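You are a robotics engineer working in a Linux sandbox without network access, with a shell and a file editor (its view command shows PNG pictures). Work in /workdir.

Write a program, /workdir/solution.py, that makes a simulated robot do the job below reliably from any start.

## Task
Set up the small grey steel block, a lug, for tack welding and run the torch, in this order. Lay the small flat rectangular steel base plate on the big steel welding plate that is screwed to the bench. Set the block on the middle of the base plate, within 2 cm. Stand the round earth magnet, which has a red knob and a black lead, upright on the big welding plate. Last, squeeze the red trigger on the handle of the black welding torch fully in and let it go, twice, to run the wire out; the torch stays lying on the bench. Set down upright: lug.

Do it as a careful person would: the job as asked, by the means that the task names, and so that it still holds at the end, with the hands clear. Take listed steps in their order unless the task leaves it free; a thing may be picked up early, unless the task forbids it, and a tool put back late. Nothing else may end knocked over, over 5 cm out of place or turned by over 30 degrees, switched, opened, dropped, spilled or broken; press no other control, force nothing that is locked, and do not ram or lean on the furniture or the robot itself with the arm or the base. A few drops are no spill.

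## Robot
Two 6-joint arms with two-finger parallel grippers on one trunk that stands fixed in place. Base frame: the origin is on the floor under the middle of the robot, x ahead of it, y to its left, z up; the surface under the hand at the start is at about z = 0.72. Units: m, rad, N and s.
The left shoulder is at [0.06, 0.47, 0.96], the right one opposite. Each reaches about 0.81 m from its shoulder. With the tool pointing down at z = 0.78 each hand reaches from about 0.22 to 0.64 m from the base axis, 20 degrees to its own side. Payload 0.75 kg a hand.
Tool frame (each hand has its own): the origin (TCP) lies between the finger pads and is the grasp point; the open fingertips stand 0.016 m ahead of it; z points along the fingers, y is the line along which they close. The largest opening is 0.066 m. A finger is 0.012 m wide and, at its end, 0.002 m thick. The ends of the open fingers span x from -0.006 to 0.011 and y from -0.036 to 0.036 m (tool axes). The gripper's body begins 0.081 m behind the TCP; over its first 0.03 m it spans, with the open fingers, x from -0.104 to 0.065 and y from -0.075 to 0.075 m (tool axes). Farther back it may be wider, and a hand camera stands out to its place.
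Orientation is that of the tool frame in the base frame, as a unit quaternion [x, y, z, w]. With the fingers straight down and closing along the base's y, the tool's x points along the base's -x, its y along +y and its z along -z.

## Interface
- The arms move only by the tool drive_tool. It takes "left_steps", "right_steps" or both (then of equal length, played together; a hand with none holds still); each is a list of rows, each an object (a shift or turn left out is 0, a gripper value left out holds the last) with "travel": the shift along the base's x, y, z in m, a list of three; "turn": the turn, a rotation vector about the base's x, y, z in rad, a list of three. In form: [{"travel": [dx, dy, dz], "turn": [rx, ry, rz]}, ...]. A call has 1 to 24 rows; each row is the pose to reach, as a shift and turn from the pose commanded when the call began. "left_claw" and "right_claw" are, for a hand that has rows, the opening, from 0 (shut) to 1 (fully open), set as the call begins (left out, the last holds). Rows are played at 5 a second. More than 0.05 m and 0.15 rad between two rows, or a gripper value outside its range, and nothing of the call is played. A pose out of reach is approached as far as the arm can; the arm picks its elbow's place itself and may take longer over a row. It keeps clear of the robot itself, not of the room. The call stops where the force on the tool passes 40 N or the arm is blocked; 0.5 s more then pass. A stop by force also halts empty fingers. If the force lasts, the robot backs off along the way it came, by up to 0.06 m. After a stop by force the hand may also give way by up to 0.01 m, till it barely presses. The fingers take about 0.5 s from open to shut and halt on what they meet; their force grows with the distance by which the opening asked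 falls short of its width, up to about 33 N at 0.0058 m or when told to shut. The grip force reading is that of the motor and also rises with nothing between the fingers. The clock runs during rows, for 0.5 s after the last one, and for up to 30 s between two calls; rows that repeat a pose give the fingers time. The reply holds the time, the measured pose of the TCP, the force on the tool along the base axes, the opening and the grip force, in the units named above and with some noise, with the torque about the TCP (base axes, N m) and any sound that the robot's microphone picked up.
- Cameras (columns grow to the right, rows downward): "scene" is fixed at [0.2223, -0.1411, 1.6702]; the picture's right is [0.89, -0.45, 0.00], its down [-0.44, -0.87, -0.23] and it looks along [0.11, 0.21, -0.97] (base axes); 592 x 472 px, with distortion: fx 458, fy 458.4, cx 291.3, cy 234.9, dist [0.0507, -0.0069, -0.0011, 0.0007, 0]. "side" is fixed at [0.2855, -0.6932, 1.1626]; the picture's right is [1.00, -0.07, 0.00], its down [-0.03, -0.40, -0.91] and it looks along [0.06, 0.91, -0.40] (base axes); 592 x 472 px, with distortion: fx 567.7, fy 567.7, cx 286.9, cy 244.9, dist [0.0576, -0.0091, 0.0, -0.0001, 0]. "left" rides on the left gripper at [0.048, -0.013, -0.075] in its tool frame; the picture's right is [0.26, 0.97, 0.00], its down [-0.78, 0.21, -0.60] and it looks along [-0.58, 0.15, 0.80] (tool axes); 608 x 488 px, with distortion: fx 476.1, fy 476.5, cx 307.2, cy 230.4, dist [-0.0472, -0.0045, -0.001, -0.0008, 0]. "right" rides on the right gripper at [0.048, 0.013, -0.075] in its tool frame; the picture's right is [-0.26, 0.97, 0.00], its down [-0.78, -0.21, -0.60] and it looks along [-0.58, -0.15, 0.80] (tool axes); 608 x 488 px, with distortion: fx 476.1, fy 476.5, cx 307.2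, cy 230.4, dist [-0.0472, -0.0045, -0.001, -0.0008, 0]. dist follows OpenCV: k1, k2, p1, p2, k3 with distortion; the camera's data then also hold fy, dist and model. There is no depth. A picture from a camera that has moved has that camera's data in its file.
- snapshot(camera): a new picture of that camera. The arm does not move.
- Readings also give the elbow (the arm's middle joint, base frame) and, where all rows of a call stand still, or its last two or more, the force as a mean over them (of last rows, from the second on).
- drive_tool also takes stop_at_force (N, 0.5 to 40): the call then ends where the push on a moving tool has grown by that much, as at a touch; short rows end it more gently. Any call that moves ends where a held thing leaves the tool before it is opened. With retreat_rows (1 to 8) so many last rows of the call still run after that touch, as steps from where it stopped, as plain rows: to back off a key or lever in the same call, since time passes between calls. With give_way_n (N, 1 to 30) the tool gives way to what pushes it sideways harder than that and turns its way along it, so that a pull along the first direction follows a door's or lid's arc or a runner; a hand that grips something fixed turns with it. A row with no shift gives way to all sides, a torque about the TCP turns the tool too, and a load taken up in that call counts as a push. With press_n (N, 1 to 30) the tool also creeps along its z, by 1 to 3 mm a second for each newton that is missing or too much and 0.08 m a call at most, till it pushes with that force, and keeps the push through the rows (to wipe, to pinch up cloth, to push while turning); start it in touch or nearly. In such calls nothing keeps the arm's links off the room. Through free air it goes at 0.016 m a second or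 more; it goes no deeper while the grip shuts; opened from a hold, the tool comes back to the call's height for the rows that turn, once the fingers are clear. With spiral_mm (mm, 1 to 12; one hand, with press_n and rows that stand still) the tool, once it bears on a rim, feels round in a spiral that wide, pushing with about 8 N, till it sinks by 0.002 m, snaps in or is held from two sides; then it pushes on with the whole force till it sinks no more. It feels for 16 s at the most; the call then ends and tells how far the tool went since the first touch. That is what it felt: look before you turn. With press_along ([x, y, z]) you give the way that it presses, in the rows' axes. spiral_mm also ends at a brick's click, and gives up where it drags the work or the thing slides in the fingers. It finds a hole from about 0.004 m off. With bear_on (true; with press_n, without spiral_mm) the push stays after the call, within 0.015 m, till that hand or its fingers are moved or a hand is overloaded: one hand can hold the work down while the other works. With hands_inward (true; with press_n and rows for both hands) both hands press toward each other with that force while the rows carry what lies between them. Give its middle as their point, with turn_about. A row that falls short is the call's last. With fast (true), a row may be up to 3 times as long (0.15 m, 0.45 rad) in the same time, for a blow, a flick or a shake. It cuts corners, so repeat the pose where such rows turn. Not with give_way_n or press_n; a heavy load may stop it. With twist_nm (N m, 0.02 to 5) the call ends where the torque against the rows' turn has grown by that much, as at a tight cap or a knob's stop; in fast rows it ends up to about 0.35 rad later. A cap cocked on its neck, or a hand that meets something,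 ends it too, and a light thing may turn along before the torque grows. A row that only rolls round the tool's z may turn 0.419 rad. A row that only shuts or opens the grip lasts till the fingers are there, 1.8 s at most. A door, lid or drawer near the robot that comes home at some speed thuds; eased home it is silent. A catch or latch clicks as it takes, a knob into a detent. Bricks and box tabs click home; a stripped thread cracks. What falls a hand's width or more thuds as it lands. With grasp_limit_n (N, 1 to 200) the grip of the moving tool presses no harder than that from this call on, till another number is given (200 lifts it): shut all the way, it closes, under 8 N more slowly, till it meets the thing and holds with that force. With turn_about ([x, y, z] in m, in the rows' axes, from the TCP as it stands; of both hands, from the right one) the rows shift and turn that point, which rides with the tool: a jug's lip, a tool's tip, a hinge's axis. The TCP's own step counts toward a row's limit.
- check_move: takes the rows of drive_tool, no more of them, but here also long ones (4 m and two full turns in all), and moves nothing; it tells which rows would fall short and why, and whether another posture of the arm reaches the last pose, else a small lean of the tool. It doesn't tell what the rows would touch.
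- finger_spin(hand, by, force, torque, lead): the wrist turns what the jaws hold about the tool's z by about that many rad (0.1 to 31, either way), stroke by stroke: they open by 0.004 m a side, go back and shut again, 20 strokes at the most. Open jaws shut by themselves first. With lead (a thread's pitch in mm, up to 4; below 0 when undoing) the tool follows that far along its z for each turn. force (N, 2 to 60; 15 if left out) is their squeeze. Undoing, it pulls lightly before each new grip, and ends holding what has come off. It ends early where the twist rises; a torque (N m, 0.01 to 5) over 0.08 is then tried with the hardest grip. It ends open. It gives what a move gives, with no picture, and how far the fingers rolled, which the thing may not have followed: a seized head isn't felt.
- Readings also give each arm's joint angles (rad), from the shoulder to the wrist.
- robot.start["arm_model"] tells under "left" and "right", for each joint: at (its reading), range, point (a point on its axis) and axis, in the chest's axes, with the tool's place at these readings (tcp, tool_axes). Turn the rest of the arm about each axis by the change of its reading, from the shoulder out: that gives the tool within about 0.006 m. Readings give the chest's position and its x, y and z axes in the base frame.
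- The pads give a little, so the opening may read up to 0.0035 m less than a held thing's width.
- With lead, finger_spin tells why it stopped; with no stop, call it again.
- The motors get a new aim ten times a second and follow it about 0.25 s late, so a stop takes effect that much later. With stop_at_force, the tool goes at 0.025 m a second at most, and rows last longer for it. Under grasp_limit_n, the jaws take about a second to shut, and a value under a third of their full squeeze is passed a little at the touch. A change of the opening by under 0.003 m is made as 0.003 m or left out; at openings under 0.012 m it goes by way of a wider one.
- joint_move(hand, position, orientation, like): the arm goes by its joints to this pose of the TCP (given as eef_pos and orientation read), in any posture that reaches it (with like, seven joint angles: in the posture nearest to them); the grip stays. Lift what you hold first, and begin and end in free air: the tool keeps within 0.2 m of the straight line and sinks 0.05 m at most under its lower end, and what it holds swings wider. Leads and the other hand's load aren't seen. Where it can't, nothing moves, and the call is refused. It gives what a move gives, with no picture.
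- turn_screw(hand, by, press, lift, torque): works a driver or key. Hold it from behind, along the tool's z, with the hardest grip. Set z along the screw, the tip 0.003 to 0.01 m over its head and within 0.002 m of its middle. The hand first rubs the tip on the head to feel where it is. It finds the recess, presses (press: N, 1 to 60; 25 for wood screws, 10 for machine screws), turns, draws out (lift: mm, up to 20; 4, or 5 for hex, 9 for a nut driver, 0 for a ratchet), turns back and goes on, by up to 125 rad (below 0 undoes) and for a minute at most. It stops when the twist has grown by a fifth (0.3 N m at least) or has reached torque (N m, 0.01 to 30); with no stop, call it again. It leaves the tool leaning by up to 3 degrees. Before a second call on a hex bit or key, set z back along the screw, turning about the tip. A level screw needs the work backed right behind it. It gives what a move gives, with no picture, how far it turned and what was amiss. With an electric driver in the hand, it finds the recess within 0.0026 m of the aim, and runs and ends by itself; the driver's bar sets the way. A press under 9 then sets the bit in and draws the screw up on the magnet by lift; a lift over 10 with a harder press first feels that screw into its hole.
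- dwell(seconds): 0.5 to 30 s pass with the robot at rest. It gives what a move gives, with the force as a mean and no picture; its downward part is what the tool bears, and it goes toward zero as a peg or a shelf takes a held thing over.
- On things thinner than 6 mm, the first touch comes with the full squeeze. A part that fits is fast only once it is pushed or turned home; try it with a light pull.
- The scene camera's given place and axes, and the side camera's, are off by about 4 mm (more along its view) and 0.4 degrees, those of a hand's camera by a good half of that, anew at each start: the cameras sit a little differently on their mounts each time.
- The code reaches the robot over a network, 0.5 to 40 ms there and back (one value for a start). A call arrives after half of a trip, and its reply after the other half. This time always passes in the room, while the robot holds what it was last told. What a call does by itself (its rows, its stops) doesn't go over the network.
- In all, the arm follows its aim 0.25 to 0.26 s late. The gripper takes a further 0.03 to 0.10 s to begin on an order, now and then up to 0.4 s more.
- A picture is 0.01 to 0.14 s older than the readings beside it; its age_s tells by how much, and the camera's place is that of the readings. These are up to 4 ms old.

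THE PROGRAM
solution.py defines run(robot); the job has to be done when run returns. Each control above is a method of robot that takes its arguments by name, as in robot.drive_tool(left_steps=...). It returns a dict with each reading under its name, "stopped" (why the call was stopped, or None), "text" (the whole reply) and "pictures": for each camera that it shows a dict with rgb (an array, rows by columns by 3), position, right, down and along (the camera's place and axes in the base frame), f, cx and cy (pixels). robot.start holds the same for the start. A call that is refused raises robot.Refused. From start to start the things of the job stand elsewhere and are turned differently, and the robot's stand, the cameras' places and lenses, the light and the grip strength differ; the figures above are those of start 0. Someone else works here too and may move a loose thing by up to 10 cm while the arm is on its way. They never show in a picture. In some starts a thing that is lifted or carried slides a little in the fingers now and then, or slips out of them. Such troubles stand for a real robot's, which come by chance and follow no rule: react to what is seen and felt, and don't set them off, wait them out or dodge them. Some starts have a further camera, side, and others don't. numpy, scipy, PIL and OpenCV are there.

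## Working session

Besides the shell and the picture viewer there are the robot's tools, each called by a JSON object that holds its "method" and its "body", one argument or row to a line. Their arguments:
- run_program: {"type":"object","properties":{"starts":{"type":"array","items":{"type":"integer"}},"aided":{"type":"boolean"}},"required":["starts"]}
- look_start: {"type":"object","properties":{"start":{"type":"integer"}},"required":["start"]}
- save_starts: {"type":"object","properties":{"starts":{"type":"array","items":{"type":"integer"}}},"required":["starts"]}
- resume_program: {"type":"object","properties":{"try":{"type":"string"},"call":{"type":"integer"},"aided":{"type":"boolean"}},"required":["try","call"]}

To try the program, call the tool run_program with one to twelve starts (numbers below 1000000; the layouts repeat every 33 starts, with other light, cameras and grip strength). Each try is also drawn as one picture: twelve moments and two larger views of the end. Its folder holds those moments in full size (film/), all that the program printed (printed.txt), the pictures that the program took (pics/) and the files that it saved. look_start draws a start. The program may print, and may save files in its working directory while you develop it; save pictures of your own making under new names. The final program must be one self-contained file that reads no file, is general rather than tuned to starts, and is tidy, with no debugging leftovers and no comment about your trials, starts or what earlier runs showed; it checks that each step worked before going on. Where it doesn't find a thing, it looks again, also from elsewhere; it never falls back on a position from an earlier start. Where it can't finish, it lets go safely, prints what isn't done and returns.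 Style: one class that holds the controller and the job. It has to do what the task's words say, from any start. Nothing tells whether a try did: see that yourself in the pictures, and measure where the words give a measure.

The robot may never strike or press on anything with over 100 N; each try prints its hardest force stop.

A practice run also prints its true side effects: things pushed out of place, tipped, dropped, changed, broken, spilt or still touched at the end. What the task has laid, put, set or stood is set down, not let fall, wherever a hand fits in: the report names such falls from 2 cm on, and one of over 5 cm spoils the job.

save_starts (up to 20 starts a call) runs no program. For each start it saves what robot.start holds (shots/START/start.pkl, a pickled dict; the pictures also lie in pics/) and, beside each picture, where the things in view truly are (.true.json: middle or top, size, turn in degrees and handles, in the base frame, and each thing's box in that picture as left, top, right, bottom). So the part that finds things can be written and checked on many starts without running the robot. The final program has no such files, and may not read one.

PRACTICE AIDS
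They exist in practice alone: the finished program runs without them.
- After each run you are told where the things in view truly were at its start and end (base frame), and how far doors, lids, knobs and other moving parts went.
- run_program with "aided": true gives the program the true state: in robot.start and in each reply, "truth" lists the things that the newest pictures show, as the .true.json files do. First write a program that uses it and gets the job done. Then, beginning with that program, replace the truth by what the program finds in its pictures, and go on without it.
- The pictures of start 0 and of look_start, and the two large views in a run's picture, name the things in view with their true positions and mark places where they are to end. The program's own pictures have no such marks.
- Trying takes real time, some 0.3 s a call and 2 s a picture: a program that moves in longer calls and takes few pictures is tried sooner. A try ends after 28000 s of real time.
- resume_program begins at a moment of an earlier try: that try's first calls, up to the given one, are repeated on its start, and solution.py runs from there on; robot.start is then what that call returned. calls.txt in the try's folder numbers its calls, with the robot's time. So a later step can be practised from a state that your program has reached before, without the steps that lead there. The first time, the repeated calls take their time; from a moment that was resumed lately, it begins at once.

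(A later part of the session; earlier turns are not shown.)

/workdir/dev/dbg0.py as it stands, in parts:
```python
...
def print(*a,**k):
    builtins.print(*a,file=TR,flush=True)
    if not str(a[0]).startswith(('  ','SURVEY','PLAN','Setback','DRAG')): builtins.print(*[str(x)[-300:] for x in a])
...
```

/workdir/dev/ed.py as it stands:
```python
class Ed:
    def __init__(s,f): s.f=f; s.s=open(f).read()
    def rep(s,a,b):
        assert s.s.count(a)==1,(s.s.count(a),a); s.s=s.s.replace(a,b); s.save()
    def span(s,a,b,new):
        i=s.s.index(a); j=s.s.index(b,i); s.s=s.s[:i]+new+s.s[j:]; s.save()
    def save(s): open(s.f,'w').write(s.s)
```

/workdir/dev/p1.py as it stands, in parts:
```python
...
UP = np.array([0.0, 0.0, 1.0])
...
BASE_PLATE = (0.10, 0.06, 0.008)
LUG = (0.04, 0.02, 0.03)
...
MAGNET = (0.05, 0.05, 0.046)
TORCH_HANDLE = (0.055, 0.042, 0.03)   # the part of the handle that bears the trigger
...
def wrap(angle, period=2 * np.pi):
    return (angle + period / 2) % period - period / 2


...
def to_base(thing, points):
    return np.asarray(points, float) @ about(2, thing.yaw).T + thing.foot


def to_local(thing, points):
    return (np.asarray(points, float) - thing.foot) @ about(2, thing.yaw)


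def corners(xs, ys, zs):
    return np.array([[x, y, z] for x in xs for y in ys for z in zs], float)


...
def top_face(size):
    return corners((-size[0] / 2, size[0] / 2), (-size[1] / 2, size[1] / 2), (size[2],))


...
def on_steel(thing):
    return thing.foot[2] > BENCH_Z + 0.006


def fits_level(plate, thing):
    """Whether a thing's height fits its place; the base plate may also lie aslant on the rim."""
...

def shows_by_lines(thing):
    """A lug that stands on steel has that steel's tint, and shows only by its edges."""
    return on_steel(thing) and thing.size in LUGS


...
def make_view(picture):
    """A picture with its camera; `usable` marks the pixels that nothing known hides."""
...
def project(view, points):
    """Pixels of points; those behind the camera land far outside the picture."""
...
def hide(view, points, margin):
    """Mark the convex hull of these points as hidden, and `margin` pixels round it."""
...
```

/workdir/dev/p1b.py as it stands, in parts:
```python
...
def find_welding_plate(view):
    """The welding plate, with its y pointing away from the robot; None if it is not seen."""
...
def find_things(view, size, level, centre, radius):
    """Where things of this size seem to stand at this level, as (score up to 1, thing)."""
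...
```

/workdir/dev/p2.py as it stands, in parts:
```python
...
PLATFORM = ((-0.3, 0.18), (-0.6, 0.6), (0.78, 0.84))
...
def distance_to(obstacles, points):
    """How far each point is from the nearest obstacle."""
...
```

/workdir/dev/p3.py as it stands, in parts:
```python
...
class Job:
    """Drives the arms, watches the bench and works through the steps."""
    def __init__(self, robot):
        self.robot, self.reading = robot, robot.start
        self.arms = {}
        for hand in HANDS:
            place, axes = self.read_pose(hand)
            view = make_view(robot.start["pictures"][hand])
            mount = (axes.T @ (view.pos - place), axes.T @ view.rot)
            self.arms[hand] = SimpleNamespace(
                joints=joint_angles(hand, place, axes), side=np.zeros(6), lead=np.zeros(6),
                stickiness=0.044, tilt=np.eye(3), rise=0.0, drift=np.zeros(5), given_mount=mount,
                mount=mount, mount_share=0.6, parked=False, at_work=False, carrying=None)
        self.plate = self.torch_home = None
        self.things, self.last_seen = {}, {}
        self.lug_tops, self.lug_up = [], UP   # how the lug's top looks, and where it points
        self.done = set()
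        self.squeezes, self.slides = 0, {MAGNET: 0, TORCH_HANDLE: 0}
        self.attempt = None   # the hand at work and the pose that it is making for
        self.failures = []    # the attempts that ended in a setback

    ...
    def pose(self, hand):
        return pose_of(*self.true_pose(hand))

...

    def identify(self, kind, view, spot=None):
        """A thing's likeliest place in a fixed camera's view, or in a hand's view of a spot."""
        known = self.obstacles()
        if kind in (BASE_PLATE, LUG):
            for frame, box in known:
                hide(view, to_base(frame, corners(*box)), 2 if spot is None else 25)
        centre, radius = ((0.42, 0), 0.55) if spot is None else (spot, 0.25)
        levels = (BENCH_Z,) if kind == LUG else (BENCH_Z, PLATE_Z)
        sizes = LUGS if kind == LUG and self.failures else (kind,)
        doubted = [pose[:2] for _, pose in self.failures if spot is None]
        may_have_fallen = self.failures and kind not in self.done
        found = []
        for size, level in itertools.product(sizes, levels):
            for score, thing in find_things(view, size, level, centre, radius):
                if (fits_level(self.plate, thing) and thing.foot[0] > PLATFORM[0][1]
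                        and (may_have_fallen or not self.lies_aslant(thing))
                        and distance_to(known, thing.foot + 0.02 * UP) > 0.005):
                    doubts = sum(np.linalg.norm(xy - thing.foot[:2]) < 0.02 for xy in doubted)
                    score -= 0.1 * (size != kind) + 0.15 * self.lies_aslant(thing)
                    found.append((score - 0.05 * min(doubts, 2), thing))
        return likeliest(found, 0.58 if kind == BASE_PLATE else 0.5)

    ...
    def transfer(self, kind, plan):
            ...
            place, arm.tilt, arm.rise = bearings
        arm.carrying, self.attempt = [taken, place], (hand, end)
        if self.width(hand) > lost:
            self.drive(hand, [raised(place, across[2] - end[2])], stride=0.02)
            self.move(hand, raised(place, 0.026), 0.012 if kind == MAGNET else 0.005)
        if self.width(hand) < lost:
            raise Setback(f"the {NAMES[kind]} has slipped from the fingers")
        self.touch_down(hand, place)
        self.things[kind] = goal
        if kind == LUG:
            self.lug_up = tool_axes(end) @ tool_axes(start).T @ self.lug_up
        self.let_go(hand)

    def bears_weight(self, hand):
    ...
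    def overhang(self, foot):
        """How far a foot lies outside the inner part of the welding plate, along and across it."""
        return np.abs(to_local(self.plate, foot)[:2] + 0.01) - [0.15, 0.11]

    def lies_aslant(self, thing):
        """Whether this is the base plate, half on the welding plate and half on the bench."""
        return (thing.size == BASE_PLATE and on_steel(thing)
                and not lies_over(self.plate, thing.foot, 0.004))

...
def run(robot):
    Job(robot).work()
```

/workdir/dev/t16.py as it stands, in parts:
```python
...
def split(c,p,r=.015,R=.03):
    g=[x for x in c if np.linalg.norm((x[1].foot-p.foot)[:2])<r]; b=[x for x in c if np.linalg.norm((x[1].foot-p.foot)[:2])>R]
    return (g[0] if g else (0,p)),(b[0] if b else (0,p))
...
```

View /workdir/runs/040_start200/film.png

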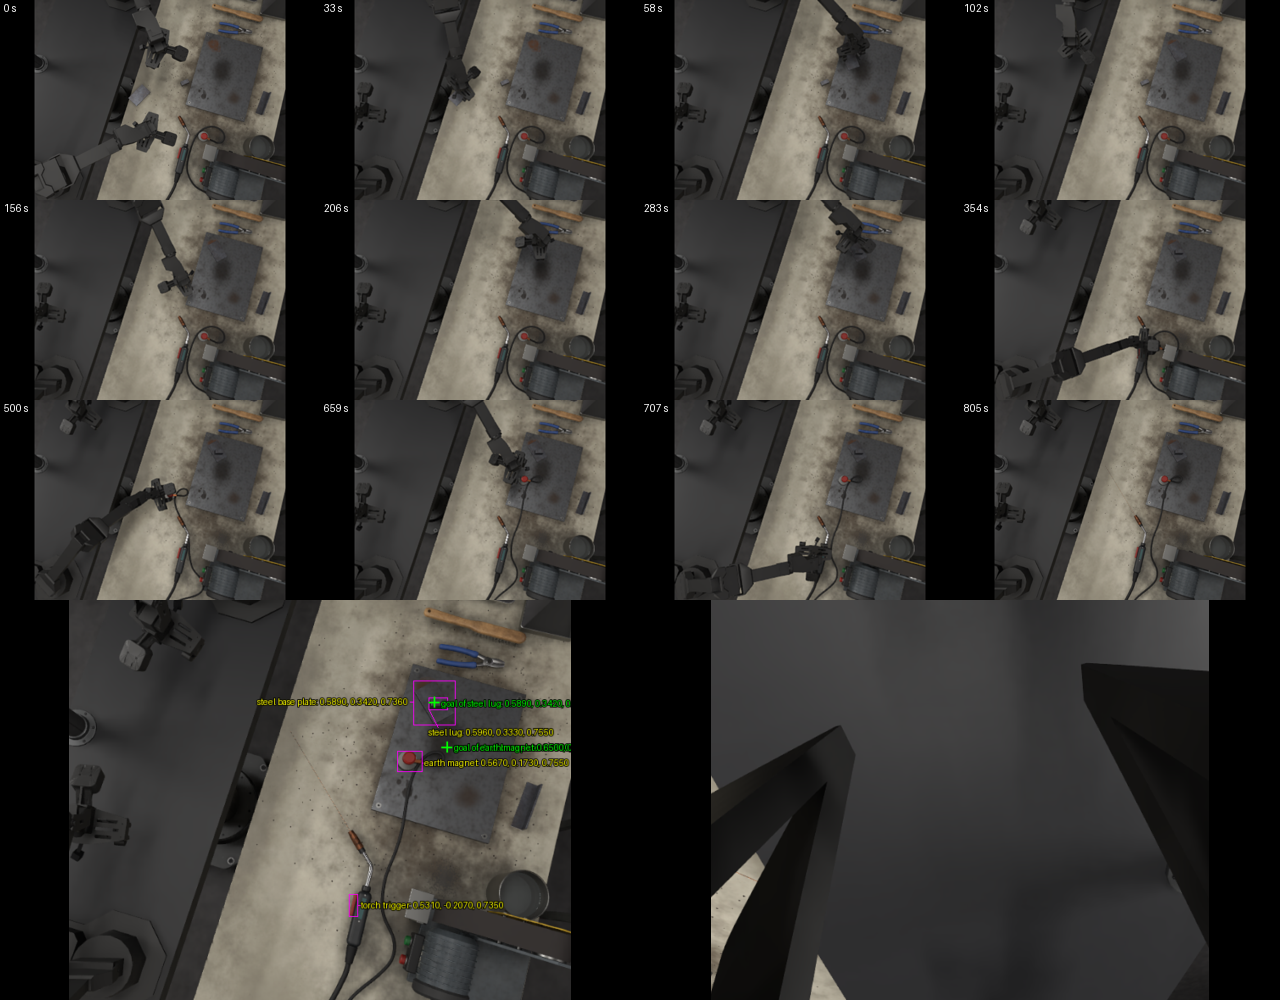

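{"method": "run_program", "body": {
  "starts": [211,212,213,214,215,216,217,218,219,220,221]
}}

```text
start 211: the program ran to its end; ended at 568 s after 182 calls; force stops 0; side effects: none; picture: runs/041_start211/film.png
truly, at the start (base frame, m): steel base plate middle [0.285, -0.126, 0.724], turned -15.0 degrees; welding plate top [0.55, 0.24, 0.732], turned -90.0 degrees; steel lug middle [0.345, 0.262, 0.735], turned -109.0 degrees; steel base plate top top [0.285, -0.126, 0.728], turned -15.0 degrees; earth magnet middle [0.553, 0.005, 0.743], turned 6.0 degrees; torch trigger middle [0.444, -0.206, 0.735], slid to -0.0 (shut 0.0, open 0.005); welding torch middle [0.435, -0.186, 0.735], turned -90.0 degrees; bench grinder start button middle [0.572, -0.249, 0.765], slid to -0.0 (shut 0.0, open 0.005); drive wheel middle [0.65, -0.165, 0.85], turned to 0.0 degrees (shut 0.0, open 360.0); pliers middle [0.552, 0.477, 0.728], turned 5.0 degrees; bench grinder stop button middle [0.572, -0.293, 0.765], slid to -0.0 (shut 0.0, open 0.005); earth lead middle [0.577, -0.324, 0.727]; wire brush middle [0.535, 0.565, 0.74], turned 0.0 degrees
truly, at the end (base frame, m): steel base plate middle [0.5, 0.313, 0.736], turned -50.0 degrees; welding plate top [0.55, 0.24, 0.732], turned -90.0 degrees; steel lug middle [0.504, 0.316, 0.755], turned -120.0 degrees; steel base plate top top [0.5, 0.313, 0.74], turned -50.0 degrees; earth magnet middle [0.569, 0.207, 0.755], turned -16.0 degrees; torch trigger middle [0.443, -0.206, 0.735], slid to -0.0 (shut 0.0, open 0.005)
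truly, parts that move: torch trigger slides from 0 (shut) to 5 (open) mm: -0 at the start, -0 to 5 on the way, -0 at the end; bench grinder start button slides from 0 (shut) to 5 (open) mm: -0 at the start, -0 to -0 on the way, -0 at the end; drive wheel turns from 0 (shut) to 360 (open) degrees: 0 at the start, 0 to 0 on the way, 0 at the end; bench grinder stop button slides from 0 (shut) to 5 (open) mm: -0 at the start, -0 to -0 on the way, -0 at the end; bench scale tare button slides from 0 (shut) to 2 (open) mm: -0 at the start, -0 to -0 on the way, -0 at the end; welder power switch turns from 0 (shut) to 90 (open) degrees: 90 at the start, 90 to 90 on the way, 90 at the end
Setback: the hand does not see the thing as it was.
Setback: the left hand stopped in row 8 (left hand): the arm was blocked (hand on something outside); the commanded pose is now the measured one.
The job is done.

start 212: the program ran to its end; ended at 656 s after 192 calls; force stops 0; side effects: none; picture: runs/041_start212/film.png
truly, at the start (base frame, m): steel base plate middle [0.269, -0.064, 0.724], turned 62.0 degrees; welding plate top [0.6, 0.29, 0.732], turned -90.0 degrees; steel lug middle [0.346, 0.179, 0.735], turned -171.0 degrees; steel base plate top top [0.269, -0.064, 0.728], turned 62.0 degrees; earth magnet middle [0.6, -0.049, 0.743], turned -21.0 degrees; torch trigger middle [0.494, -0.157, 0.735], slid to -0.0 (shut 0.0, open 0.005); welding torch middle [0.485, -0.136, 0.735], turned -90.0 degrees; bench grinder start button middle [0.622, -0.199, 0.765], slid to -0.0 (shut 0.0, open 0.005)
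truly, at the end (base frame, m): steel base plate middle [0.539, 0.365, 0.736], turned 67.0 degrees; welding plate top [0.6, 0.29, 0.732], turned -90.0 degrees; steel lug middle [0.544, 0.363, 0.755], turned 178.0 degrees; steel base plate top top [0.539, 0.365, 0.74], turned 67.0 degrees; earth magnet middle [0.517, 0.162, 0.755], turned 1.0 degrees; torch trigger middle [0.493, -0.157, 0.735], slid to -0.0 (shut 0.0, open 0.005)
truly, parts that move: torch trigger slides from 0 (shut) to 5 (open) mm: -0 at the start, -0 to 5.1 on the way, -0 at the end; bench grinder start button slides from 0 (shut) to 5 (open) mm: -0 at the start, -0 to -0 on the way, -0 at the end; bench grinder stop button slides from 0 (shut) to 5 (open) mm: -0 at the start, -0 to -0 on the way, -0 at the end; drive wheel turns from 0 (shut) to 360 (open) degrees: 0 at the start, 0 to 0 on the way, 0 at the end; welder power switch turns from 0 (shut) to 90 (open) degrees: 90 at the start, 90 to 90 on the way, 90 at the end; trigger mode switch turns from 0 (shut) to 90 (open) degrees: 0 at the start, 0 to 0 on the way, 0 at the end
The job is done.

start 213: the program ran to its end; ended at 405 s after 147 calls; force stops 1, the hardest at 40 N; side effects: none; picture: runs/041_start213/film.png
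truly, at the start (base frame, m): steel base plate middle [0.262, 0.166, 0.724], turned 80.0 degrees; welding plate top [0.55, 0.29, 0.732], turned -90.0 degrees; steel lug middle [0.353, 0.365, 0.735], turned -87.0 degrees; steel base plate top top [0.262, 0.166, 0.728], turned 80.0 degrees; earth magnet middle [0.558, -0.035, 0.743], turned 30.0 degrees; torch trigger middle [0.444, -0.157, 0.735], slid to -0.0 (shut 0.0, open 0.005); welding torch middle [0.435, -0.136, 0.735], turned -90.0 degrees; pliers middle [0.552, 0.527, 0.728], turned 5.0 degrees; drive wheel middle [0.65, -0.115, 0.85], turned to 0.0 degrees (shut 0.0, open 360.0); bench grinder start button middle [0.572, -0.199, 0.765], slid to -0.0 (shut 0.0, open 0.005); earth lead middle [0.554, -0.214, 0.733]; wire brush middle [0.535, 0.615, 0.74], turned 0.0 degrees; bench grinder stop button middle [0.572, -0.243, 0.765], slid to -0.0 (shut 0.0, open 0.005); bench scale tare button middle [0.424, 0.735, 0.739], slid to -0.0 (shut 0.0, open 0.002)
truly, at the end (base frame, m): steel base plate middle [0.491, 0.363, 0.736], turned 81.0 degrees; welding plate top [0.55, 0.29, 0.732], turned -90.0 degrees; steel lug middle [0.492, 0.365, 0.755], turned -90.0 degrees; steel base plate top top [0.491, 0.363, 0.74], turned 81.0 degrees; earth magnet middle [0.463, 0.174, 0.755], turned 60.0 degrees; torch trigger middle [0.44, -0.156, 0.735], slid to -0.0 (shut 0.0, open 0.005)
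truly, parts that move: torch trigger slides from 0 (shut) to 5 (open) mm: -0 at the start, -0 to 5 on the way, -0 at the end; drive wheel turns from 0 (shut) to 360 (open) degrees: 0 at the start, 0 to 0 on the way, 0 at the end; bench grinder start button slides from 0 (shut) to 5 (open) mm: -0 at the start, -0 to -0 on the way, -0 at the end; bench grinder stop button slides from 0 (shut) to 5 (open) mm: -0 at the start, -0 to -0 on the way, -0 at the end; bench scale tare button slides from 0 (shut) to 2 (open) mm: -0 at the start, -0 to -0 on the way, -0 at the end; welder power switch turns from 0 (shut) to 90 (open) degrees: 90 at the start, 90 to 90 on the way, 90 at the end
The job is done.

start 214: the program ran to its end; ended at 1069 s after 312 calls; force stops 0; side effects: none; picture: runs/041_start214/film.png
truly, at the start (base frame, m): steel base plate middle [0.286, 0.053, 0.724], turned -86.0 degrees; welding plate top [0.65, 0.24, 0.732], turned -90.0 degrees; steel lug middle [0.427, 0.246, 0.735], turned 153.0 degrees; steel base plate top top [0.286, 0.053, 0.728], turned -86.0 degrees; earth magnet middle [0.624, -0.145, 0.743], turned -90.0 degrees; torch trigger middle [0.544, -0.207, 0.735], slid to -0.0 (shut 0.0, open 0.005); welding torch middle [0.535, -0.186, 0.735], turned -90.0 degrees; bench grinder start button middle [0.672, -0.249, 0.765], slid to -0.0 (shut 0.0, open 0.005); bench grinder stop button middle [0.672, -0.293, 0.765], slid to -0.0 (shut 0.0, open 0.005); drive wheel middle [0.75, -0.165, 0.85], turned to 0.0 degrees (shut 0.0, open 360.0); earth lead middle [0.646, -0.345, 0.74]
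truly, at the end (base frame, m): steel base plate middle [0.597, 0.346, 0.736], turned -29.0 degrees; welding plate top [0.65, 0.24, 0.732], turned -90.0 degrees; steel lug middle [0.6, 0.348, 0.755], turned -160.0 degrees; steel base plate top top [0.597, 0.346, 0.74], turned -29.0 degrees; earth magnet middle [0.584, 0.13, 0.755], turned -14.0 degrees; torch trigger middle [0.53, -0.207, 0.735], slid to -0.0 (shut 0.0, open 0.005)
truly, parts that move: torch trigger slides from 0 (shut) to 5 (open) mm: -0 at the start, -0 to 5 on the way, -0 at the end; bench grinder start button slides from 0 (shut) to 5 (open) mm: -0 at the start, -0 to -0 on the way, -0 at the end; bench grinder stop button slides from 0 (shut) to 5 (open) mm: -0 at the start, -0 to -0 on the way, -0 at the end; drive wheel turns from 0 (shut) to 360 (open) degrees: 0 at the start, 0 to 0 on the way, 0 at the end; welder power switch turns from 0 (shut) to 90 (open) degrees: 90 at the start, 90 to 90 on the way, 90 at the end; current dial turns from -60 (shut) to 60 (open) degrees: 0 at the start, 0 to 0 on the way, 0 at the end; trigger mode switch turns from 0 (shut) to 90 (open) degrees: 0 at the start, 0 to 0 on the way, 0 at the end
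Setback: the left hand stopped in row 10 (left hand): the held thing left the tool; the commanded pose is now the measured one.
Setback: the hand does not see the thing as it was.
Setback: the left hand stopped in row 6 (left hand): the held thing left the tool; the commanded pose is now the measured one.
Setback: the left hand stopped in row 7 (left hand): the held thing left the tool; the commanded pose is now the measured one.
Setback: no hand can get at the base plate.
The job is done.

start 215: the program ran to its end; ended at 414 s after 147 calls; force stops 0; side effects: none; picture: runs/041_start215/film.png
truly, at the start (base frame, m): steel base plate middle [0.242, -0.116, 0.724], turned 61.0 degrees; welding plate top [0.55, 0.24, 0.732], turned -90.0 degrees; steel lug middle [0.32, 0.253, 0.735], turned -107.0 degrees; steel base plate top top [0.242, -0.116, 0.728], turned 61.0 degrees; earth magnet middle [0.526, -0.107, 0.743], turned -97.0 degrees; torch trigger middle [0.444, -0.207, 0.735], slid to -0.0 (shut 0.0, open 0.005); welding torch middle [0.435, -0.186, 0.735], turned -90.0 degrees; bench grinder start button middle [0.572, -0.249, 0.765], slid to -0.0 (shut 0.0, open 0.005); drive wheel middle [0.65, -0.165, 0.85], turned to 0.0 degrees (shut 0.0, open 360.0); bench grinder stop button middle [0.572, -0.293, 0.765], slid to -0.0 (shut 0.0, open 0.005); earth lead middle [0.552, -0.34, 0.727]; pliers middle [0.552, 0.477, 0.728], turned 5.0 degrees
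truly, at the end (base frame, m): steel base plate middle [0.494, 0.31, 0.736], turned -69.0 degrees; welding plate top [0.55, 0.24, 0.732], turned -90.0 degrees; steel lug middle [0.498, 0.315, 0.755], turned -110.0 degrees; steel base plate top top [0.494, 0.31, 0.74], turned -69.0 degrees; earth magnet middle [0.461, 0.098, 0.755], turned -37.0 degrees; torch trigger middle [0.435, -0.207, 0.735], slid to -0.0 (shut 0.0, open 0.005)
truly, parts that move: torch trigger slides from 0 (shut) to 5 (open) mm: -0 at the start, -0 to 5.1 on the way, -0 at the end; bench grinder start button slides from 0 (shut) to 5 (open) mm: -0 at the start, -0 to -0 on the way, -0 at the end; drive wheel turns from 0 (shut) to 360 (open) degrees: 0 at the start, 0 to 0 on the way, 0 at the end; bench grinder stop button slides from 0 (shut) to 5 (open) mm: -0 at the start, -0 to -0 on the way, -0 at the end; bench scale tare button slides from 0 (shut) to 2 (open) mm: -0 at the start, -0 to -0 on the way, -0 at the end
The job is done.

start 216: the program ran to its end; ended at 542 s after 169 calls; force stops 0; side effects: none; picture: runs/041_start216/film.png
truly, at the start (base frame, m): steel base plate middle [0.263, -0.102, 0.724], turned -140.0 degrees; welding plate top [0.6, 0.19, 0.732], turned -90.0 degrees; steel lug middle [0.4, 0.042, 0.735], turned 85.0 degrees; steel base plate top top [0.263, -0.102, 0.728], turned -140.0 degrees; earth magnet middle [0.591, -0.1, 0.743], turned 92.0 degrees; torch trigger middle [0.494, -0.256, 0.735], slid to -0.0 (shut 0.0, open 0.005); welding torch middle [0.485, -0.236, 0.735], turned -90.0 degrees; earth lead middle [0.574, -0.312, 0.73]; bench grinder start button middle [0.622, -0.299, 0.765], slid to -0.0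 (shut 0.0, open 0.005); bench grinder stop button middle [0.622, -0.343, 0.765], slid to -0.0 (shut 0.0, open 0.005); drive wheel middle [0.7, -0.215, 0.85], turned to 0.0 degrees (shut 0.0, open 360.0); welder power switch middle [0.579, -0.606, 0.841], turned to 90.0 degrees (shut 0.0, open 90.0)
truly, at the end (base frame, m): steel base plate middle [0.539, 0.263, 0.736], turned 129.0 degrees; welding plate top [0.6, 0.19, 0.732], turned -90.0 degrees; steel lug middle [0.544, 0.267, 0.755], turned 99.0 degrees; steel base plate top top [0.539, 0.263, 0.74], turned 129.0 degrees; earth magnet middle [0.507, 0.072, 0.755], turned 115.0 degrees; torch trigger middle [0.491, -0.257, 0.735], slid to -0.0 (shut 0.0, open 0.005)
truly, parts that move: torch trigger slides from 0 (shut) to 5 (open) mm: -0 at the start, -0 to 5.1 on the way, -0 at the end; bench grinder start button slides from 0 (shut) to 5 (open) mm: -0 at the start, -0 to -0 on the way, -0 at the end; bench grinder stop button slides from 0 (shut) to 5 (open) mm: -0 at the start, -0 to -0 on the way, -0 at the end; drive wheel turns from 0 (shut) to 360 (open) degrees: 0 at the start, 0 to 0 on the way, 0 at the end; welder power switch turns from 0 (shut) to 90 (open) degrees: 90 at the start, 90 to 90 on the way, 90 at the end; bench scale tare button slides from 0 (shut) to 2 (open) mm: -0 at the start, -0 to -0 on the way, -0 at the end; current dial turns from -60 (shut) to 60 (open) degrees: 0 at the start, 0 to 0 on the way, 0 at the end; trigger mode switch turns from 0 (shut) to 90 (open) degrees: 0 at the start, 0 to 0 on the way, 0 at the end
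The job is done.

start 217: the program ran to its end; ended at 550 s after 174 calls; force stops 0; side effects: none; picture: runs/041_start217/film.png
truly, at the start (base frame, m): steel base plate middle [0.238, -0.025, 0.724], turned 30.0 degrees; welding plate top [0.55, 0.19, 0.732], turned -90.0 degrees; steel lug middle [0.269, 0.082, 0.735], turned -100.0 degrees; steel base plate top top [0.238, -0.025, 0.728], turned 30.0 degrees; earth magnet middle [0.536, -0.07, 0.743], turned -149.0 degrees; torch trigger middle [0.444, -0.257, 0.735], slid to -0.0 (shut 0.0, open 0.005); welding torch middle [0.435, -0.236, 0.735], turned -90.0 degrees; earth lead middle [0.527, -0.3, 0.751]; drive wheel middle [0.65, -0.215, 0.85], turned to 0.0 degrees (shut 0.0, open 360.0); bench grinder start button middle [0.572, -0.299, 0.765], slid to -0.0 (shut 0.0, open 0.005); bench grinder stop button middle [0.572, -0.343, 0.765], slid to -0.0 (shut 0.0, open 0.005); pliers middle [0.552, 0.427, 0.728], turned 5.0 degrees; angle iron offcut middle [0.775, 0.1, 0.735], turned -96.0 degrees
truly, at the end (base frame, m): steel base plate middle [0.478, 0.258, 0.736], turned -51.0 degrees; welding plate top [0.55, 0.19, 0.732], turned -90.0 degrees; steel lug middle [0.476, 0.25, 0.755], turned -101.0 degrees; steel base plate top top [0.478, 0.258, 0.74], turned -51.0 degrees; earth magnet middle [0.444, 0.059, 0.755], turned -118.0 degrees; torch trigger middle [0.44, -0.257, 0.735], slid to -0.0 (shut 0.0, open 0.005)
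truly, parts that move: torch trigger slides from 0 (shut) to 5 (open) mm: -0 at the start, -0 to 5 on the way, -0 at the end; drive wheel turns from 0 (shut) to 360 (open) degrees: 0 at the start, 0 to 0 on the way, 0 at the end; bench grinder start button slides from 0 (shut) to 5 (open) mm: -0 at the start, -0 to -0 on the way, -0 at the end; bench grinder stop button slides from 0 (shut) to 5 (open) mm: -0 at the start, -0 to -0 on the way, -0 at the end; bench scale tare button slides from 0 (shut) to 2 (open) mm: -0 at the start, -0 to -0 on the way, -0 at the end; welder power switch turns from 0 (shut) to 90 (open) degrees: 90 at the start, 90 to 90 on the way, 90 at the end; current dial turns from -60 (shut) to 60 (open) degrees: 0 at the start, 0 to 0 on the way, 0 at the end; trigger mode switch turns from 0 (shut) to 90 (open) degrees: 0 at the start, 0 to 0 on the way, 0 at the end
Setback: the hand does not see the thing as it was.
The job is done.

start 218: the program ran to its end; ended at 747 s after 206 calls; force stops 0; side effects: none; picture: runs/041_start218/film.png
truly, at the start (base frame, m): steel base plate middle [0.28, 0.037, 0.724], turned 33.0 degrees; welding plate top [0.65, 0.24, 0.732], turned -90.0 degrees; steel lug middle [0.266, 0.302, 0.735], turned -46.0 degrees; steel base plate top top [0.28, 0.037, 0.728], turned 33.0 degrees; earth magnet middle [0.64, -0.105, 0.743], turned 175.0 degrees; torch trigger middle [0.544, -0.206, 0.735], slid to -0.0 (shut 0.0, open 0.005); pliers middle [0.652, 0.477, 0.728], turned 5.0 degrees; welding torch middle [0.535, -0.186, 0.735], turned -90.0 degrees; earth lead middle [0.584, -0.306, 0.749]; bench grinder start button middle [0.672, -0.249, 0.765], slid to -0.0 (shut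 0.0, open 0.005); wire brush middle [0.635, 0.565, 0.74], turned 0.0 degrees; drive wheel middle [0.75, -0.165, 0.85], turned to 0.0 degrees (shut 0.0, open 360.0); bench grinder stop button middle [0.672, -0.293, 0.765], slid to -0.0 (shut 0.0, open 0.005)
truly, at the end (base frame, m): steel base plate middle [0.579, 0.28, 0.736], turned 1.0 degrees; welding plate top [0.65, 0.24, 0.732], turned -90.0 degrees; steel lug middle [0.585, 0.277, 0.755], turned -173.0 degrees; steel base plate top top [0.579, 0.28, 0.74], turned 1.0 degrees; earth magnet middle [0.569, 0.134, 0.755], turned -129.0 degrees; torch trigger middle [0.531, -0.207, 0.735], slid to -0.0 (shut 0.0, open 0.005)
truly, parts that move: torch trigger slides from 0 (shut) to 5 (open) mm: -0 at the start, -0 to 5.1 on the way, -0 at the end; bench grinder start button slides from 0 (shut) to 5 (open) mm: -0 at the start, -0 to -0 on the way, -0 at the end; drive wheel turns from 0 (shut) to 360 (open) degrees: 0 at the start, 0 to 0 on the way, 0 at the end; bench grinder stop button slides from 0 (shut) to 5 (open) mm: -0 at the start, -0 to -0 on the way, -0 at the end; welder power switch turns from 0 (shut) to 90 (open) degrees: 90 at the start, 90 to 90 on the way, 90 at the end; current dial turns from -60 (shut) to 60 (open) degrees: 0 at the start, 0 to 0 on the way, 0 at the end; bench scale tare button slides from 0 (shut) to 2 (open) mm: -0 at the start, -0 to -0 on the way, -0 at the end; trigger mode switch turns from 0 (shut) to 90 (open) degrees: 0 at the start, 0 to 0 on the way, 0 at the end
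Setback: the left hand stopped in row 12 (left hand): the held thing left the tool; the commanded pose is now the measured one.
The job is done.

start 219: the program ran to its end; ended at 331 s after 119 calls; force stops 0; side effects: none; picture: runs/041_start219/film.png
truly, at the start (base frame, m): steel base plate middle [0.24, 0.15, 0.724], turned 18.0 degrees; welding plate top [0.55, 0.29, 0.732], turned -90.0 degrees; steel lug middle [0.337, 0.284, 0.735], turned 69.0 degrees; steel base plate top top [0.24, 0.15, 0.728], turned 18.0 degrees; earth magnet middle [0.55, 0.046, 0.743], turned -10.0 degrees; torch trigger middle [0.444, -0.157, 0.735], slid to -0.0 (shut 0.0, open 0.005); welding torch middle [0.435, -0.136, 0.735], turned -90.0 degrees; drive wheel middle [0.65, -0.115, 0.85], turned to 0.0 degrees (shut 0.0, open 360.0); bench grinder start button middle [0.572, -0.199, 0.765], slid to -0.0 (shut 0.0, open 0.005); bench grinder stop button middle [0.572, -0.243, 0.765], slid to -0.0 (shut 0.0, open 0.005); earth lead middle [0.573, -0.29, 0.727]; pliers middle [0.552, 0.527, 0.728], turned 5.0 degrees
truly, at the end (base frame, m): steel base plate middle [0.484, 0.36, 0.736], turned 27.0 degrees; welding plate top [0.55, 0.29, 0.732], turned -90.0 degrees; steel lug middle [0.482, 0.358, 0.755], turned 57.0 degrees; steel base plate top top [0.484, 0.36, 0.74], turned 27.0 degrees; earth magnet middle [0.546, 0.157, 0.755], turned -20.0 degrees; torch trigger middle [0.442, -0.156, 0.735], slid to -0.0 (shut 0.0, open 0.005)
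truly, parts that move: torch trigger slides from 0 (shut) to 5 (open) mm: -0 at the start, -0 to 5 on the way, -0 at the end; drive wheel turns from 0 (shut) to 360 (open) degrees: 0 at the start, 0 to 0 on the way, 0 at the end; bench grinder start button slides from 0 (shut) to 5 (open) mm: -0 at the start, -0 to -0 on the way, -0 at the end; bench grinder stop button slides from 0 (shut) to 5 (open) mm: -0 at the start, -0 to -0 on the way, -0 at the end; bench scale tare button slides from 0 (shut) to 2 (open) mm: -0 at the start, -0 to -0 on the way, -0 at the end; welder power switch turns from 0 (shut) to 90 (open) degrees: 90 at the start, 90 to 90 on the way, 90 at the end; current dial turns from -60 (shut) to 60 (open) degrees: 0 at the start, 0 to 0 on the way, 0 at the end
The job is done.

start 220: the program ran to its end; ended at 520 s after 162 calls; force stops 1, the hardest at 40 N; side effects: none; picture: runs/041_start220/film.png
truly, at the start (base frame, m): steel base plate middle [0.242, 0.053, 0.724], turned -77.0 degrees; welding plate top [0.55, 0.19, 0.732], turned -90.0 degrees; steel lug middle [0.27, 0.166, 0.735], turned 88.0 degrees; steel base plate top top [0.242, 0.053, 0.728], turned -77.0 degrees; earth magnet middle [0.578, -0.137, 0.743], turned -49.0 degrees; torch trigger middle [0.444, -0.256, 0.735], slid to -0.0 (shut 0.0, open 0.005); welding torch middle [0.435, -0.236, 0.735], turned -90.0 degrees; drive wheel middle [0.65, -0.215, 0.85], turned to 0.0 degrees (shut 0.0, open 360.0); pliers middle [0.552, 0.427, 0.728], turned 5.0 degrees; bench grinder start button middle [0.572, -0.299, 0.765], slid to -0.0 (shut 0.0, open 0.005); bench grinder stop button middle [0.572, -0.343, 0.765], slid to -0.0 (shut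 0.0, open 0.005); wire brush middle [0.535, 0.515, 0.74], turned 0.0 degrees
truly, at the end (base frame, m): steel base plate middle [0.506, 0.252, 0.736], turned -82.0 degrees; welding plate top [0.55, 0.19, 0.732], turned -90.0 degrees; steel lug middle [0.505, 0.249, 0.755], turned 88.0 degrees; steel base plate top top [0.506, 0.252, 0.74], turned -82.0 degrees; earth magnet middle [0.477, 0.055, 0.755], turned -1.0 degrees; torch trigger middle [0.442, -0.257, 0.735], slid to -0.0 (shut 0.0, open 0.005)
truly, parts that move: torch trigger slides from 0 (shut) to 5 (open) mm: -0 at the start, -0 to 5.1 on the way, -0 at the end; drive wheel turns from 0 (shut) to 360 (open) degrees: 0 at the start, 0 to 0 on the way, 0 at the end; bench grinder start button slides from 0 (shut) to 5 (open) mm: -0 at the start, -0 to -0 on the way, -0 at the end; bench grinder stop button slides from 0 (shut) to 5 (open) mm: -0 at the start, -0 to -0 on the way, -0 at the end; bench scale tare button slides from 0 (shut) to 2 (open) mm: -0 at the start, -0 to -0 on the way, -0 at the end; welder power switch turns from 0 (shut) to 90 (open) degrees: 90 at the start, 90 to 90 on the way, 90 at the end; current dial turns from -60 (shut) to 60 (open) degrees: 0 at the start, 0 to 0 on the way, 0 at the end; trigger mode switch turns from 0 (shut) to 90 (open) degrees: 0 at the start, 0 to 0 on the way, 0 at the end
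Setback: the hand does not see the thing as it was.
The job is done.

start 221: the program ran to its end; ended at 547 s after 171 calls; force stops 1, the hardest at 40 N; side effects: none; picture: runs/041_start221/film.png
truly, at the start (base frame, m): steel base plate middle [0.273, -0.082, 0.724], turned 12.0 degrees; welding plate top [0.6, 0.19, 0.732], turned -90.0 degrees; steel lug middle [0.233, 0.261, 0.735], turned -37.0 degrees; steel base plate top top [0.273, -0.082, 0.728], turned 12.0 degrees; earth magnet middle [0.6, -0.129, 0.743], turned -117.0 degrees; torch trigger middle [0.494, -0.257, 0.735], slid to -0.0 (shut 0.0, open 0.005); welding torch middle [0.485, -0.236, 0.735], turned -90.0 degrees; drive wheel middle [0.7, -0.215, 0.85], turned to 0.0 degrees (shut 0.0, open 360.0); bench grinder start button middle [0.622, -0.299, 0.765], slid to -0.0 (shut 0.0, open 0.005)
truly, at the end (base frame, m): steel base plate middle [0.538, 0.247, 0.736], turned -50.0 degrees; welding plate top [0.6, 0.19, 0.732], turned -90.0 degrees; steel lug middle [0.533, 0.238, 0.755], turned -141.0 degrees; steel base plate top top [0.538, 0.247, 0.74], turned -50.0 degrees; earth magnet middle [0.503, 0.043, 0.755], turned -87.0 degrees; torch trigger middle [0.493, -0.256, 0.735], slid to -0.0 (shut 0.0, open 0.005)
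truly, parts that move: torch trigger slides from 0 (shut) to 5 (open) mm: -0 at the start, -0 to 5 on the way, -0 at the end; drive wheel turns from 0 (shut) to 360 (open) degrees: 0 at the start, 0 to 0 on the way, 0 at the end; bench grinder start button slides from 0 (shut) to 5 (open) mm: -0 at the start, -0 to -0 on the way, -0 at the end; bench grinder stop button slides from 0 (shut) to 5 (open) mm: -0 at the start, -0 to -0 on the way, -0 at the end; bench scale tare button slides from 0 (shut) to 2 (open) mm: -0 at the start, -0 to -0 on the way, -0 at the end
Setback: the hand does not see the thing as it was.
The job is done.
```

```bash
cd /workdir/dev; ls ../runs/041_start214/ ../runs/041_start214/pics | head -14 | tr '\n' ' '; cat > t58.py <<'E'
import glob,json,sys
from PIL import Image
from multiprocessing import Pool
exec(''.join(open('/workdir/dev/'+f).read() for f in ('p1.py','p1b.py','p2.py','p3.py')))
cv2.setNumThreads(1)
LAST={}
_lik=likeliest
def likeliest(found,least):
    LAST['found']=found; return _lik(found,least)
def load(f):
    j=json.load(open(f[:-4]+'.json')); j['rgb']=np.array(Image.open(f).convert('RGB')); return make_view(j)
def one(run):
    J=Job.__new__(Job); J.failures=[]; J.done=set(); J.plate=None; out=run.split('/')[-1][-3:]
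    for f in sorted(glob.glob(run+'/pics/*scene.png'))[1:]:
        v=load(f); hide(v,corners(*PLATFORM),2); J.plate=J.plate or find_welding_plate(v); J.things={}
        for k in (TORCH_HANDLE,MAGNET):
            t=J.identify(k,v)
            if t: J.things[k]=t
        J.identify(BASE_PLATE,v); F=sorted(LAST['found'],key=lambda p:-p[0]); B=[p for p in F if np.linalg.norm(p[1].foot-F[0][1].foot)>.03]
        I=lambda p:f'{p[0]:.2f}@{p[1].foot[0]*100:.0f},{p[1].foot[1]*100:.0f}'
        if len(sys.argv)==2 or F[0][0]-B[0][0]<.15: out+=f' | {f.split("/")[-1][:3]} {I(F[0])} {I(B[0])}'
    return out
with Pool(2) as p: print('\n'.join(p.map(one,[r for a in sys.argv[1:] for r in sorted(glob.glob('/workdir/runs/'+a))])))
E
timeout 300 python t58.py 041_start214; grep -n -v -E "drive_tool$|snapshot$" ../runs/041_start211/calls.txt | head -5
```

```text
../runs/041_start214/: calls.txt film film.png pics printed.txt solution.py  ../runs/041_start214/pics: 000_left.json 000_left.png 000_right.json 000_right.png 000_scene.json 214 | 005 0.98@29,6 0.66@78,39 | 029 0.98@42,12 0.63@77,7 | 042 0.98@40,17 0.62@78,38 | 076 0.77@60,35 0.69@78,8 | 098 0.83@60,35 0.58@57,34 | 126 0.90@60,35 0.64@77,7 | 156 0.84@60,36 0.69@79,38 | 195 0.70@60,35 0.60@78,38 | 251 0.67@77,8 0.63@62,35 | 261 0.85@61,35 0.75@78,7 | 314 0.73@60,35 0.61@78,7 | 351 0.90@60,35 0.64@77,8
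```

```bash
cd /workdir/dev; timeout 570 python t58.py '040_*' '041_*' | grep '|' | cut -c1-260
```

```text
201 | 155 0.90@50,35 0.78@46,11 | 179 0.89@50,35 0.79@45,11
202 | 174 0.85@56,26 0.79@51,0 | 199 0.86@56,26 0.79@50,1
204 | 112 0.88@50,31 0.74@46,7 | 137 0.87@50,31 0.77@46,7
205 | 036 0.71@49,27 0.70@46,26 | 131 0.90@49,26 0.79@43,2 | 157 0.88@49,26 0.79@45,2
206 | 154 0.92@49,27 0.79@45,1 | 173 0.88@49,27 0.79@45,1 | 209 0.90@49,27 0.79@45,1
208 | 161 0.88@50,30 0.79@46,7 | 185 0.88@50,30 0.79@46,7
209 | 202 0.82@53,27 0.79@50,2
211 | 141 0.79@45,6 0.70@51,30 | 159 0.86@51,31 0.79@45,6 | 183 0.79@45,7 0.70@51,30
212 | 180 0.85@53,37 0.76@50,13
214 | 076 0.77@60,35 0.69@78,8 | 156 0.84@60,36 0.69@79,38 | 195 0.70@60,35 0.60@78,38 | 251 0.67@77,8 0.63@62,35 | 261 0.85@61,35 0.75@78,7 | 314 0.73@60,35 0.61@78,7
217 | 099 0.81@46,26 0.68@43,29 | 184 0.85@46,26 0.71@42,2
219 | 036 0.83@47,36 0.78@44,36 | 144 0.88@48,36 0.75@44,36
220 | 024 0.62@19,12 0.52@68,1 | 170 0.90@52,25 0.79@46,0 | 194 0.90@52,24 0.79@46,1
```

```bash
cd /workdir/dev; ls ../runs/041_start211/pics/*.png | xargs -n1 basename | tr '\n' ' ' | sed 's/.png//g'; echo; python - <<'E'
import glob,json
import numpy as np
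for f in sorted(glob.glob('/workdir/runs/041_start211/pics/*left.json')):
    j=json.load(open(f)); print(f.split('/')[-1][:3],(np.array(j['position'])*1000).round().astype(int).tolist(),end='; ')
E
```

```text
000_left 000_right 000_scene 000_side 004_scene 007_right 009_right 039_scene 042_left 044_left 069_scene 074_left 078_left 080_left 099_scene 103_left 104_left 110_left 116_left 120_left 141_scene 144_left 154_left 159_scene 162_left 163_left 169_right 171_right 183_scene 186_left 193_left 197_left 215_scene 218_left 219_left 
000 [369, 216, 1066]; 042 [211, 61, 883]; 044 [218, 17, 831]; 074 [535, 382, 956]; 078 [372, 320, 908]; 080 [347, 301, 863]; 103 [448, 315, 944]; 104 [448, 315, 943]; 110 [460, 136, 876]; 116 [493, 67, 801]; 120 [489, 75, 779]; 144 [449, 324, 943]; 154 [451, 70, 916]; 162 [481, 371, 943]; 163 [481, 371, 943]; 186 [487, 363, 942]; 193 [341, 15, 870]; 197 [380, 20, 826]; 218 [453, 341, 944]; 219 [453, 341, 943]; 
```

```bash
cd /workdir/dev; mkdir -p old9; cp p1.py p1b.py p2.py p3.py old9/; cat > e59.py <<'E'
from ed import Ed
e=Ed('p1.py')
e.rep('''def shows_by_lines(thing):''','''def mimics_corner(plate, thing):
    """Whether what seems to be the base plate may be no more than the welding plate's corner."""
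    return (thing.size == BASE_PLATE and on_steel(thing)
            and abs(wrap(thing.yaw - plate.yaw, np.pi / 2)) < 0.3
            and np.all(np.abs(to_local(plate, thing.foot)[:2]) > (0.13, 0.08)))


def shows_by_lines(thing):''')
e=Ed('p3.py')
e.rep('''        self.plate = self.torch_home = None
''','''        self.plate = self.torch_home = None
        self.laid = np.zeros(3)   # where the base plate was last set down
''')
e.span('''        doubted = [pose[:2] for _, pose in self.failures if spot is None]''','''        return likeliest(found, 0.58 if''','''        found = [(score + self.credit(kind, thing, spot is None), thing)
                 for size, level in itertools.product(sizes, levels)
                 for score, thing in find_things(view, size, level, centre, radius)
                 if fits_level(self.plate, thing) and not mimics_corner(self.plate, thing)
                 and thing.foot[0] > PLATFORM[0][1]
                 and distance_to(known, thing.foot + 0.02 * UP) > 0.005]
''')
e.rep('''    def identify(self, kind, view, spot=None):''','''    def credit(self, kind, thing, from_afar):
        """What the job's course so far adds to the score of a place where a thing seems to be."""
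        doubts = sum(np.linalg.norm(pose[:2] - thing.foot[:2]) < 0.02 for _, pose in self.failures)
        credit = -0.1 * (thing.size != kind) - 0.05 * min(doubts, 2) * from_afar
        if self.lies_aslant(thing):   # only a fall leaves it so
            credit -= 0.15 if self.failures and kind not in self.done else 1
        if kind == BASE_PLATE:
            credit += 0.15 * np.exp(-np.sum((thing.foot - self.laid) ** 2) / 0.025 ** 2)
        return credit

    def identify(self, kind, view, spot=None):''')
e.rep('''        self.things[kind] = goal
        if kind == LUG:
''','''        self.things[kind] = goal
        if kind == BASE_PLATE:
            self.laid = goal.foot
        if kind == LUG:
''')
E
python e59.py; sed -i 's/J.failures=\[\];/J.failures=[]; J.laid=np.zeros(3);/' t58.py; sed -n '/def credit/,/def fixed_view/p' p3.py; timeout 560 python t58.py '040_*' '041_*' | grep '|' | cut -c1-260
```

```text
    def credit(self, kind, thing, from_afar):
        """What the job's course so far adds to the score of a place where a thing seems to be."""
        doubts = sum(np.linalg.norm(pose[:2] - thing.foot[:2]) < 0.02 for _, pose in self.failures)
        credit = -0.1 * (thing.size != kind) - 0.05 * min(doubts, 2) * from_afar
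        if self.lies_aslant(thing):   # only a fall leaves it so
            credit -= 0.15 if self.failures and kind not in self.done else 1
        if kind == BASE_PLATE:
            credit += 0.15 * np.exp(-np.sum((thing.foot - self.laid) ** 2) / 0.025 ** 2)
        return credit

    def identify(self, kind, view, spot=None):
        """A thing's likeliest place in a fixed camera's view, or in a hand's view of a spot."""
        known = self.obstacles()
        if kind in (BASE_PLATE, LUG):
            for frame, box in known:
                hide(view, to_base(frame, corners(*box)), 2 if spot is None else 25)
        centre, radius = ((0.42, 0), 0.55) if spot is None else (spot, 0.25)
        levels = (BENCH_Z,) if kind == LUG else (BENCH_Z, PLATE_Z)
        sizes = LUGS if kind == LUG and self.failures else (kind,)
        found = [(score + self.credit(kind, thing, spot is None), thing)
                 for size, level in itertools.product(sizes, levels)
                 for score, thing in find_things(view, size, level, centre, radius)
                 if fits_level(self.plate, thing) and not mimics_corner(self.plate, thing)
                 and thing.foot[0] > PLATFORM[0][1]
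                 and distance_to(known, thing.foot + 0.02 * UP) > 0.005]
        return likeliest(found, 0.58 if kind == BASE_PLATE else 0.5)

    def fixed_view(self, camera):
201 | 155 0.90@50,35 0.78@46,11 | 179 0.89@50,35 0.79@45,11
202 | 174 0.85@56,26 0.79@51,0 | 199 0.86@56,26 0.79@50,1
204 | 112 0.88@50,31 0.74@46,7 | 137 0.87@50,31 0.77@46,7
205 | 036 0.71@49,27 0.70@46,26 | 131 0.90@49,26 0.79@43,2 | 157 0.88@49,26 0.79@45,2
206 | 154 0.92@49,27 0.79@45,1 | 173 0.88@49,27 0.79@45,1 | 209 0.90@49,27 0.79@45,1
208 | 161 0.88@50,30 0.79@46,7 | 185 0.88@50,30 0.79@46,7
209 | 202 0.82@53,27 0.79@50,2
211 | 141 0.79@45,6 0.70@51,30 | 159 0.86@51,31 0.79@45,6 | 183 0.79@45,7 0.70@51,30
212 | 180 0.85@53,37 0.76@50,13
214 | 076 0.77@60,35 0.69@78,8 | 156 0.84@60,36 0.69@79,38 | 195 0.70@60,35 0.60@78,38 | 251 0.67@77,8 0.63@62,35 | 261 0.85@61,35 0.75@78,7 | 314 0.73@60,35 0.61@78,7
217 | 099 0.81@46,26 0.68@43,29 | 184 0.85@46,26 0.71@42,2
219 | 036 0.83@47,36 0.78@44,36 | 144 0.88@48,36 0.75@44,36
220 | 024 0.62@19,12 0.52@68,1 | 170 0.90@52,25 0.79@46,0 | 194 0.90@52,24 0.79@46,1
```

```bash
cd /workdir/dev; python - <<'E'
from PIL import Image
import numpy as np
d='/workdir/runs/041_start211/pics/'
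ims=[Image.open(d+n+'.png').convert('RGB').resize((400,320)) for n in ('141_scene','183_scene','197_left','215_scene')]
Image.fromarray(np.vstack([np.hstack(ims[:2]),np.hstack(ims[2:])])).save('/workdir/view/a.png')
E
sed -n '195,214p' ../runs/041_start211/calls.txt | tr '\n' ';'
```

```text
(no output)
```

View /workdir/view/a.png

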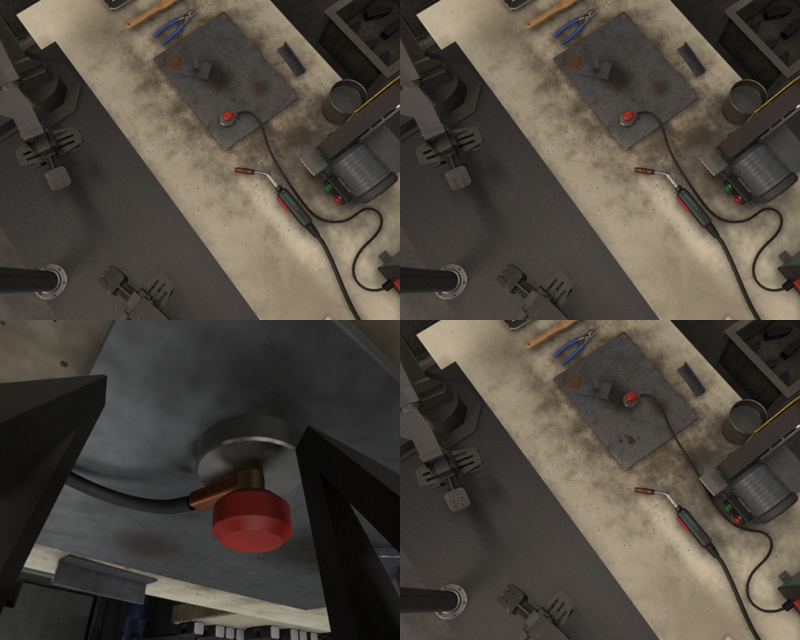

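```bash
cd /workdir/dev; cat > t59.py <<'E'
import glob,json,sys
from PIL import Image
exec(open('t58.py').read().split('def one(run)')[0])
ims=[]
for run,n in (('041_start211','183'),('040_start206','173'),('041_start214','251'),('041_start214','156')):
    J=Job.__new__(Job); J.failures=[]; J.laid=np.zeros(3); J.done=set(); J.things={}
    fs=sorted(glob.glob(f'/workdir/runs/{run}/pics/*scene.png')); v=load(fs[1]); hide(v,corners(*PLATFORM),2); J.plate=find_welding_plate(v)
    v=load(f'/workdir/runs/{run}/pics/{n}_scene.png'); hide(v,corners(*PLATFORM),2)
    for k in (TORCH_HANDLE,MAGNET): J.things[k]=J.identify(k,v)
    J.identify(BASE_PLATE,v); F=sorted(LAST['found'],key=lambda p:-p[0])
    F=[p for p in F if J.overhang(p[1].foot).max()>-0.02 and on_steel(p[1])][:4]
    print(run,[(round(s,2),(to_local(J.plate,t.foot)[:2]*1000).round().tolist(),round(np.degrees(wrap(t.yaw-J.plate.yaw,np.pi)))) for s,t in F])
    t=F[0][1]; c=project(v,t.foot).astype(int); im=np.clip(v.rgb*1.6*(0.5+0.5*v.usable[...,None]),0,255).astype(np.uint8)
    im=cv2.resize(im[c[1]-50:c[1]+50,c[0]-50:c[0]+50],None,fx=3,fy=3,interpolation=cv2.INTER_CUBIC)
    cv2.polylines(im,[((project(v,to_base(t,top_face(t.size)[[0,1,3,2]]))-c+50)*3).astype(np.int32)],True,(0,255,0),1); ims.append(im)
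Image.fromarray(np.hstack(ims)).save('/workdir/view/a.png')
E
python t59.py
```

```text
041_start211 [(np.float64(0.79), [163.0, -119.0], 45), (np.float64(0.79), [166.0, -121.0], 53), (np.float64(0.73), [166.0, -119.0], 38), (np.float64(0.71), [167.0, -121.0], 60)]Traceback (most recent call last):
  File "/workdir/dev/t59.py", line 9, in <module>
    for k in (TORCH_HANDLE,MAGNET): J.things[k]=J.identify(k,v)
                                                ~~~~~~~~~~^^^^^
  File "<string>", line 1147, in identify
  File "<string>", line 637, in distance_to
  File "<string>", line 67, in to_local
AttributeError: 'NoneType' object has no attribute 'foot'
```

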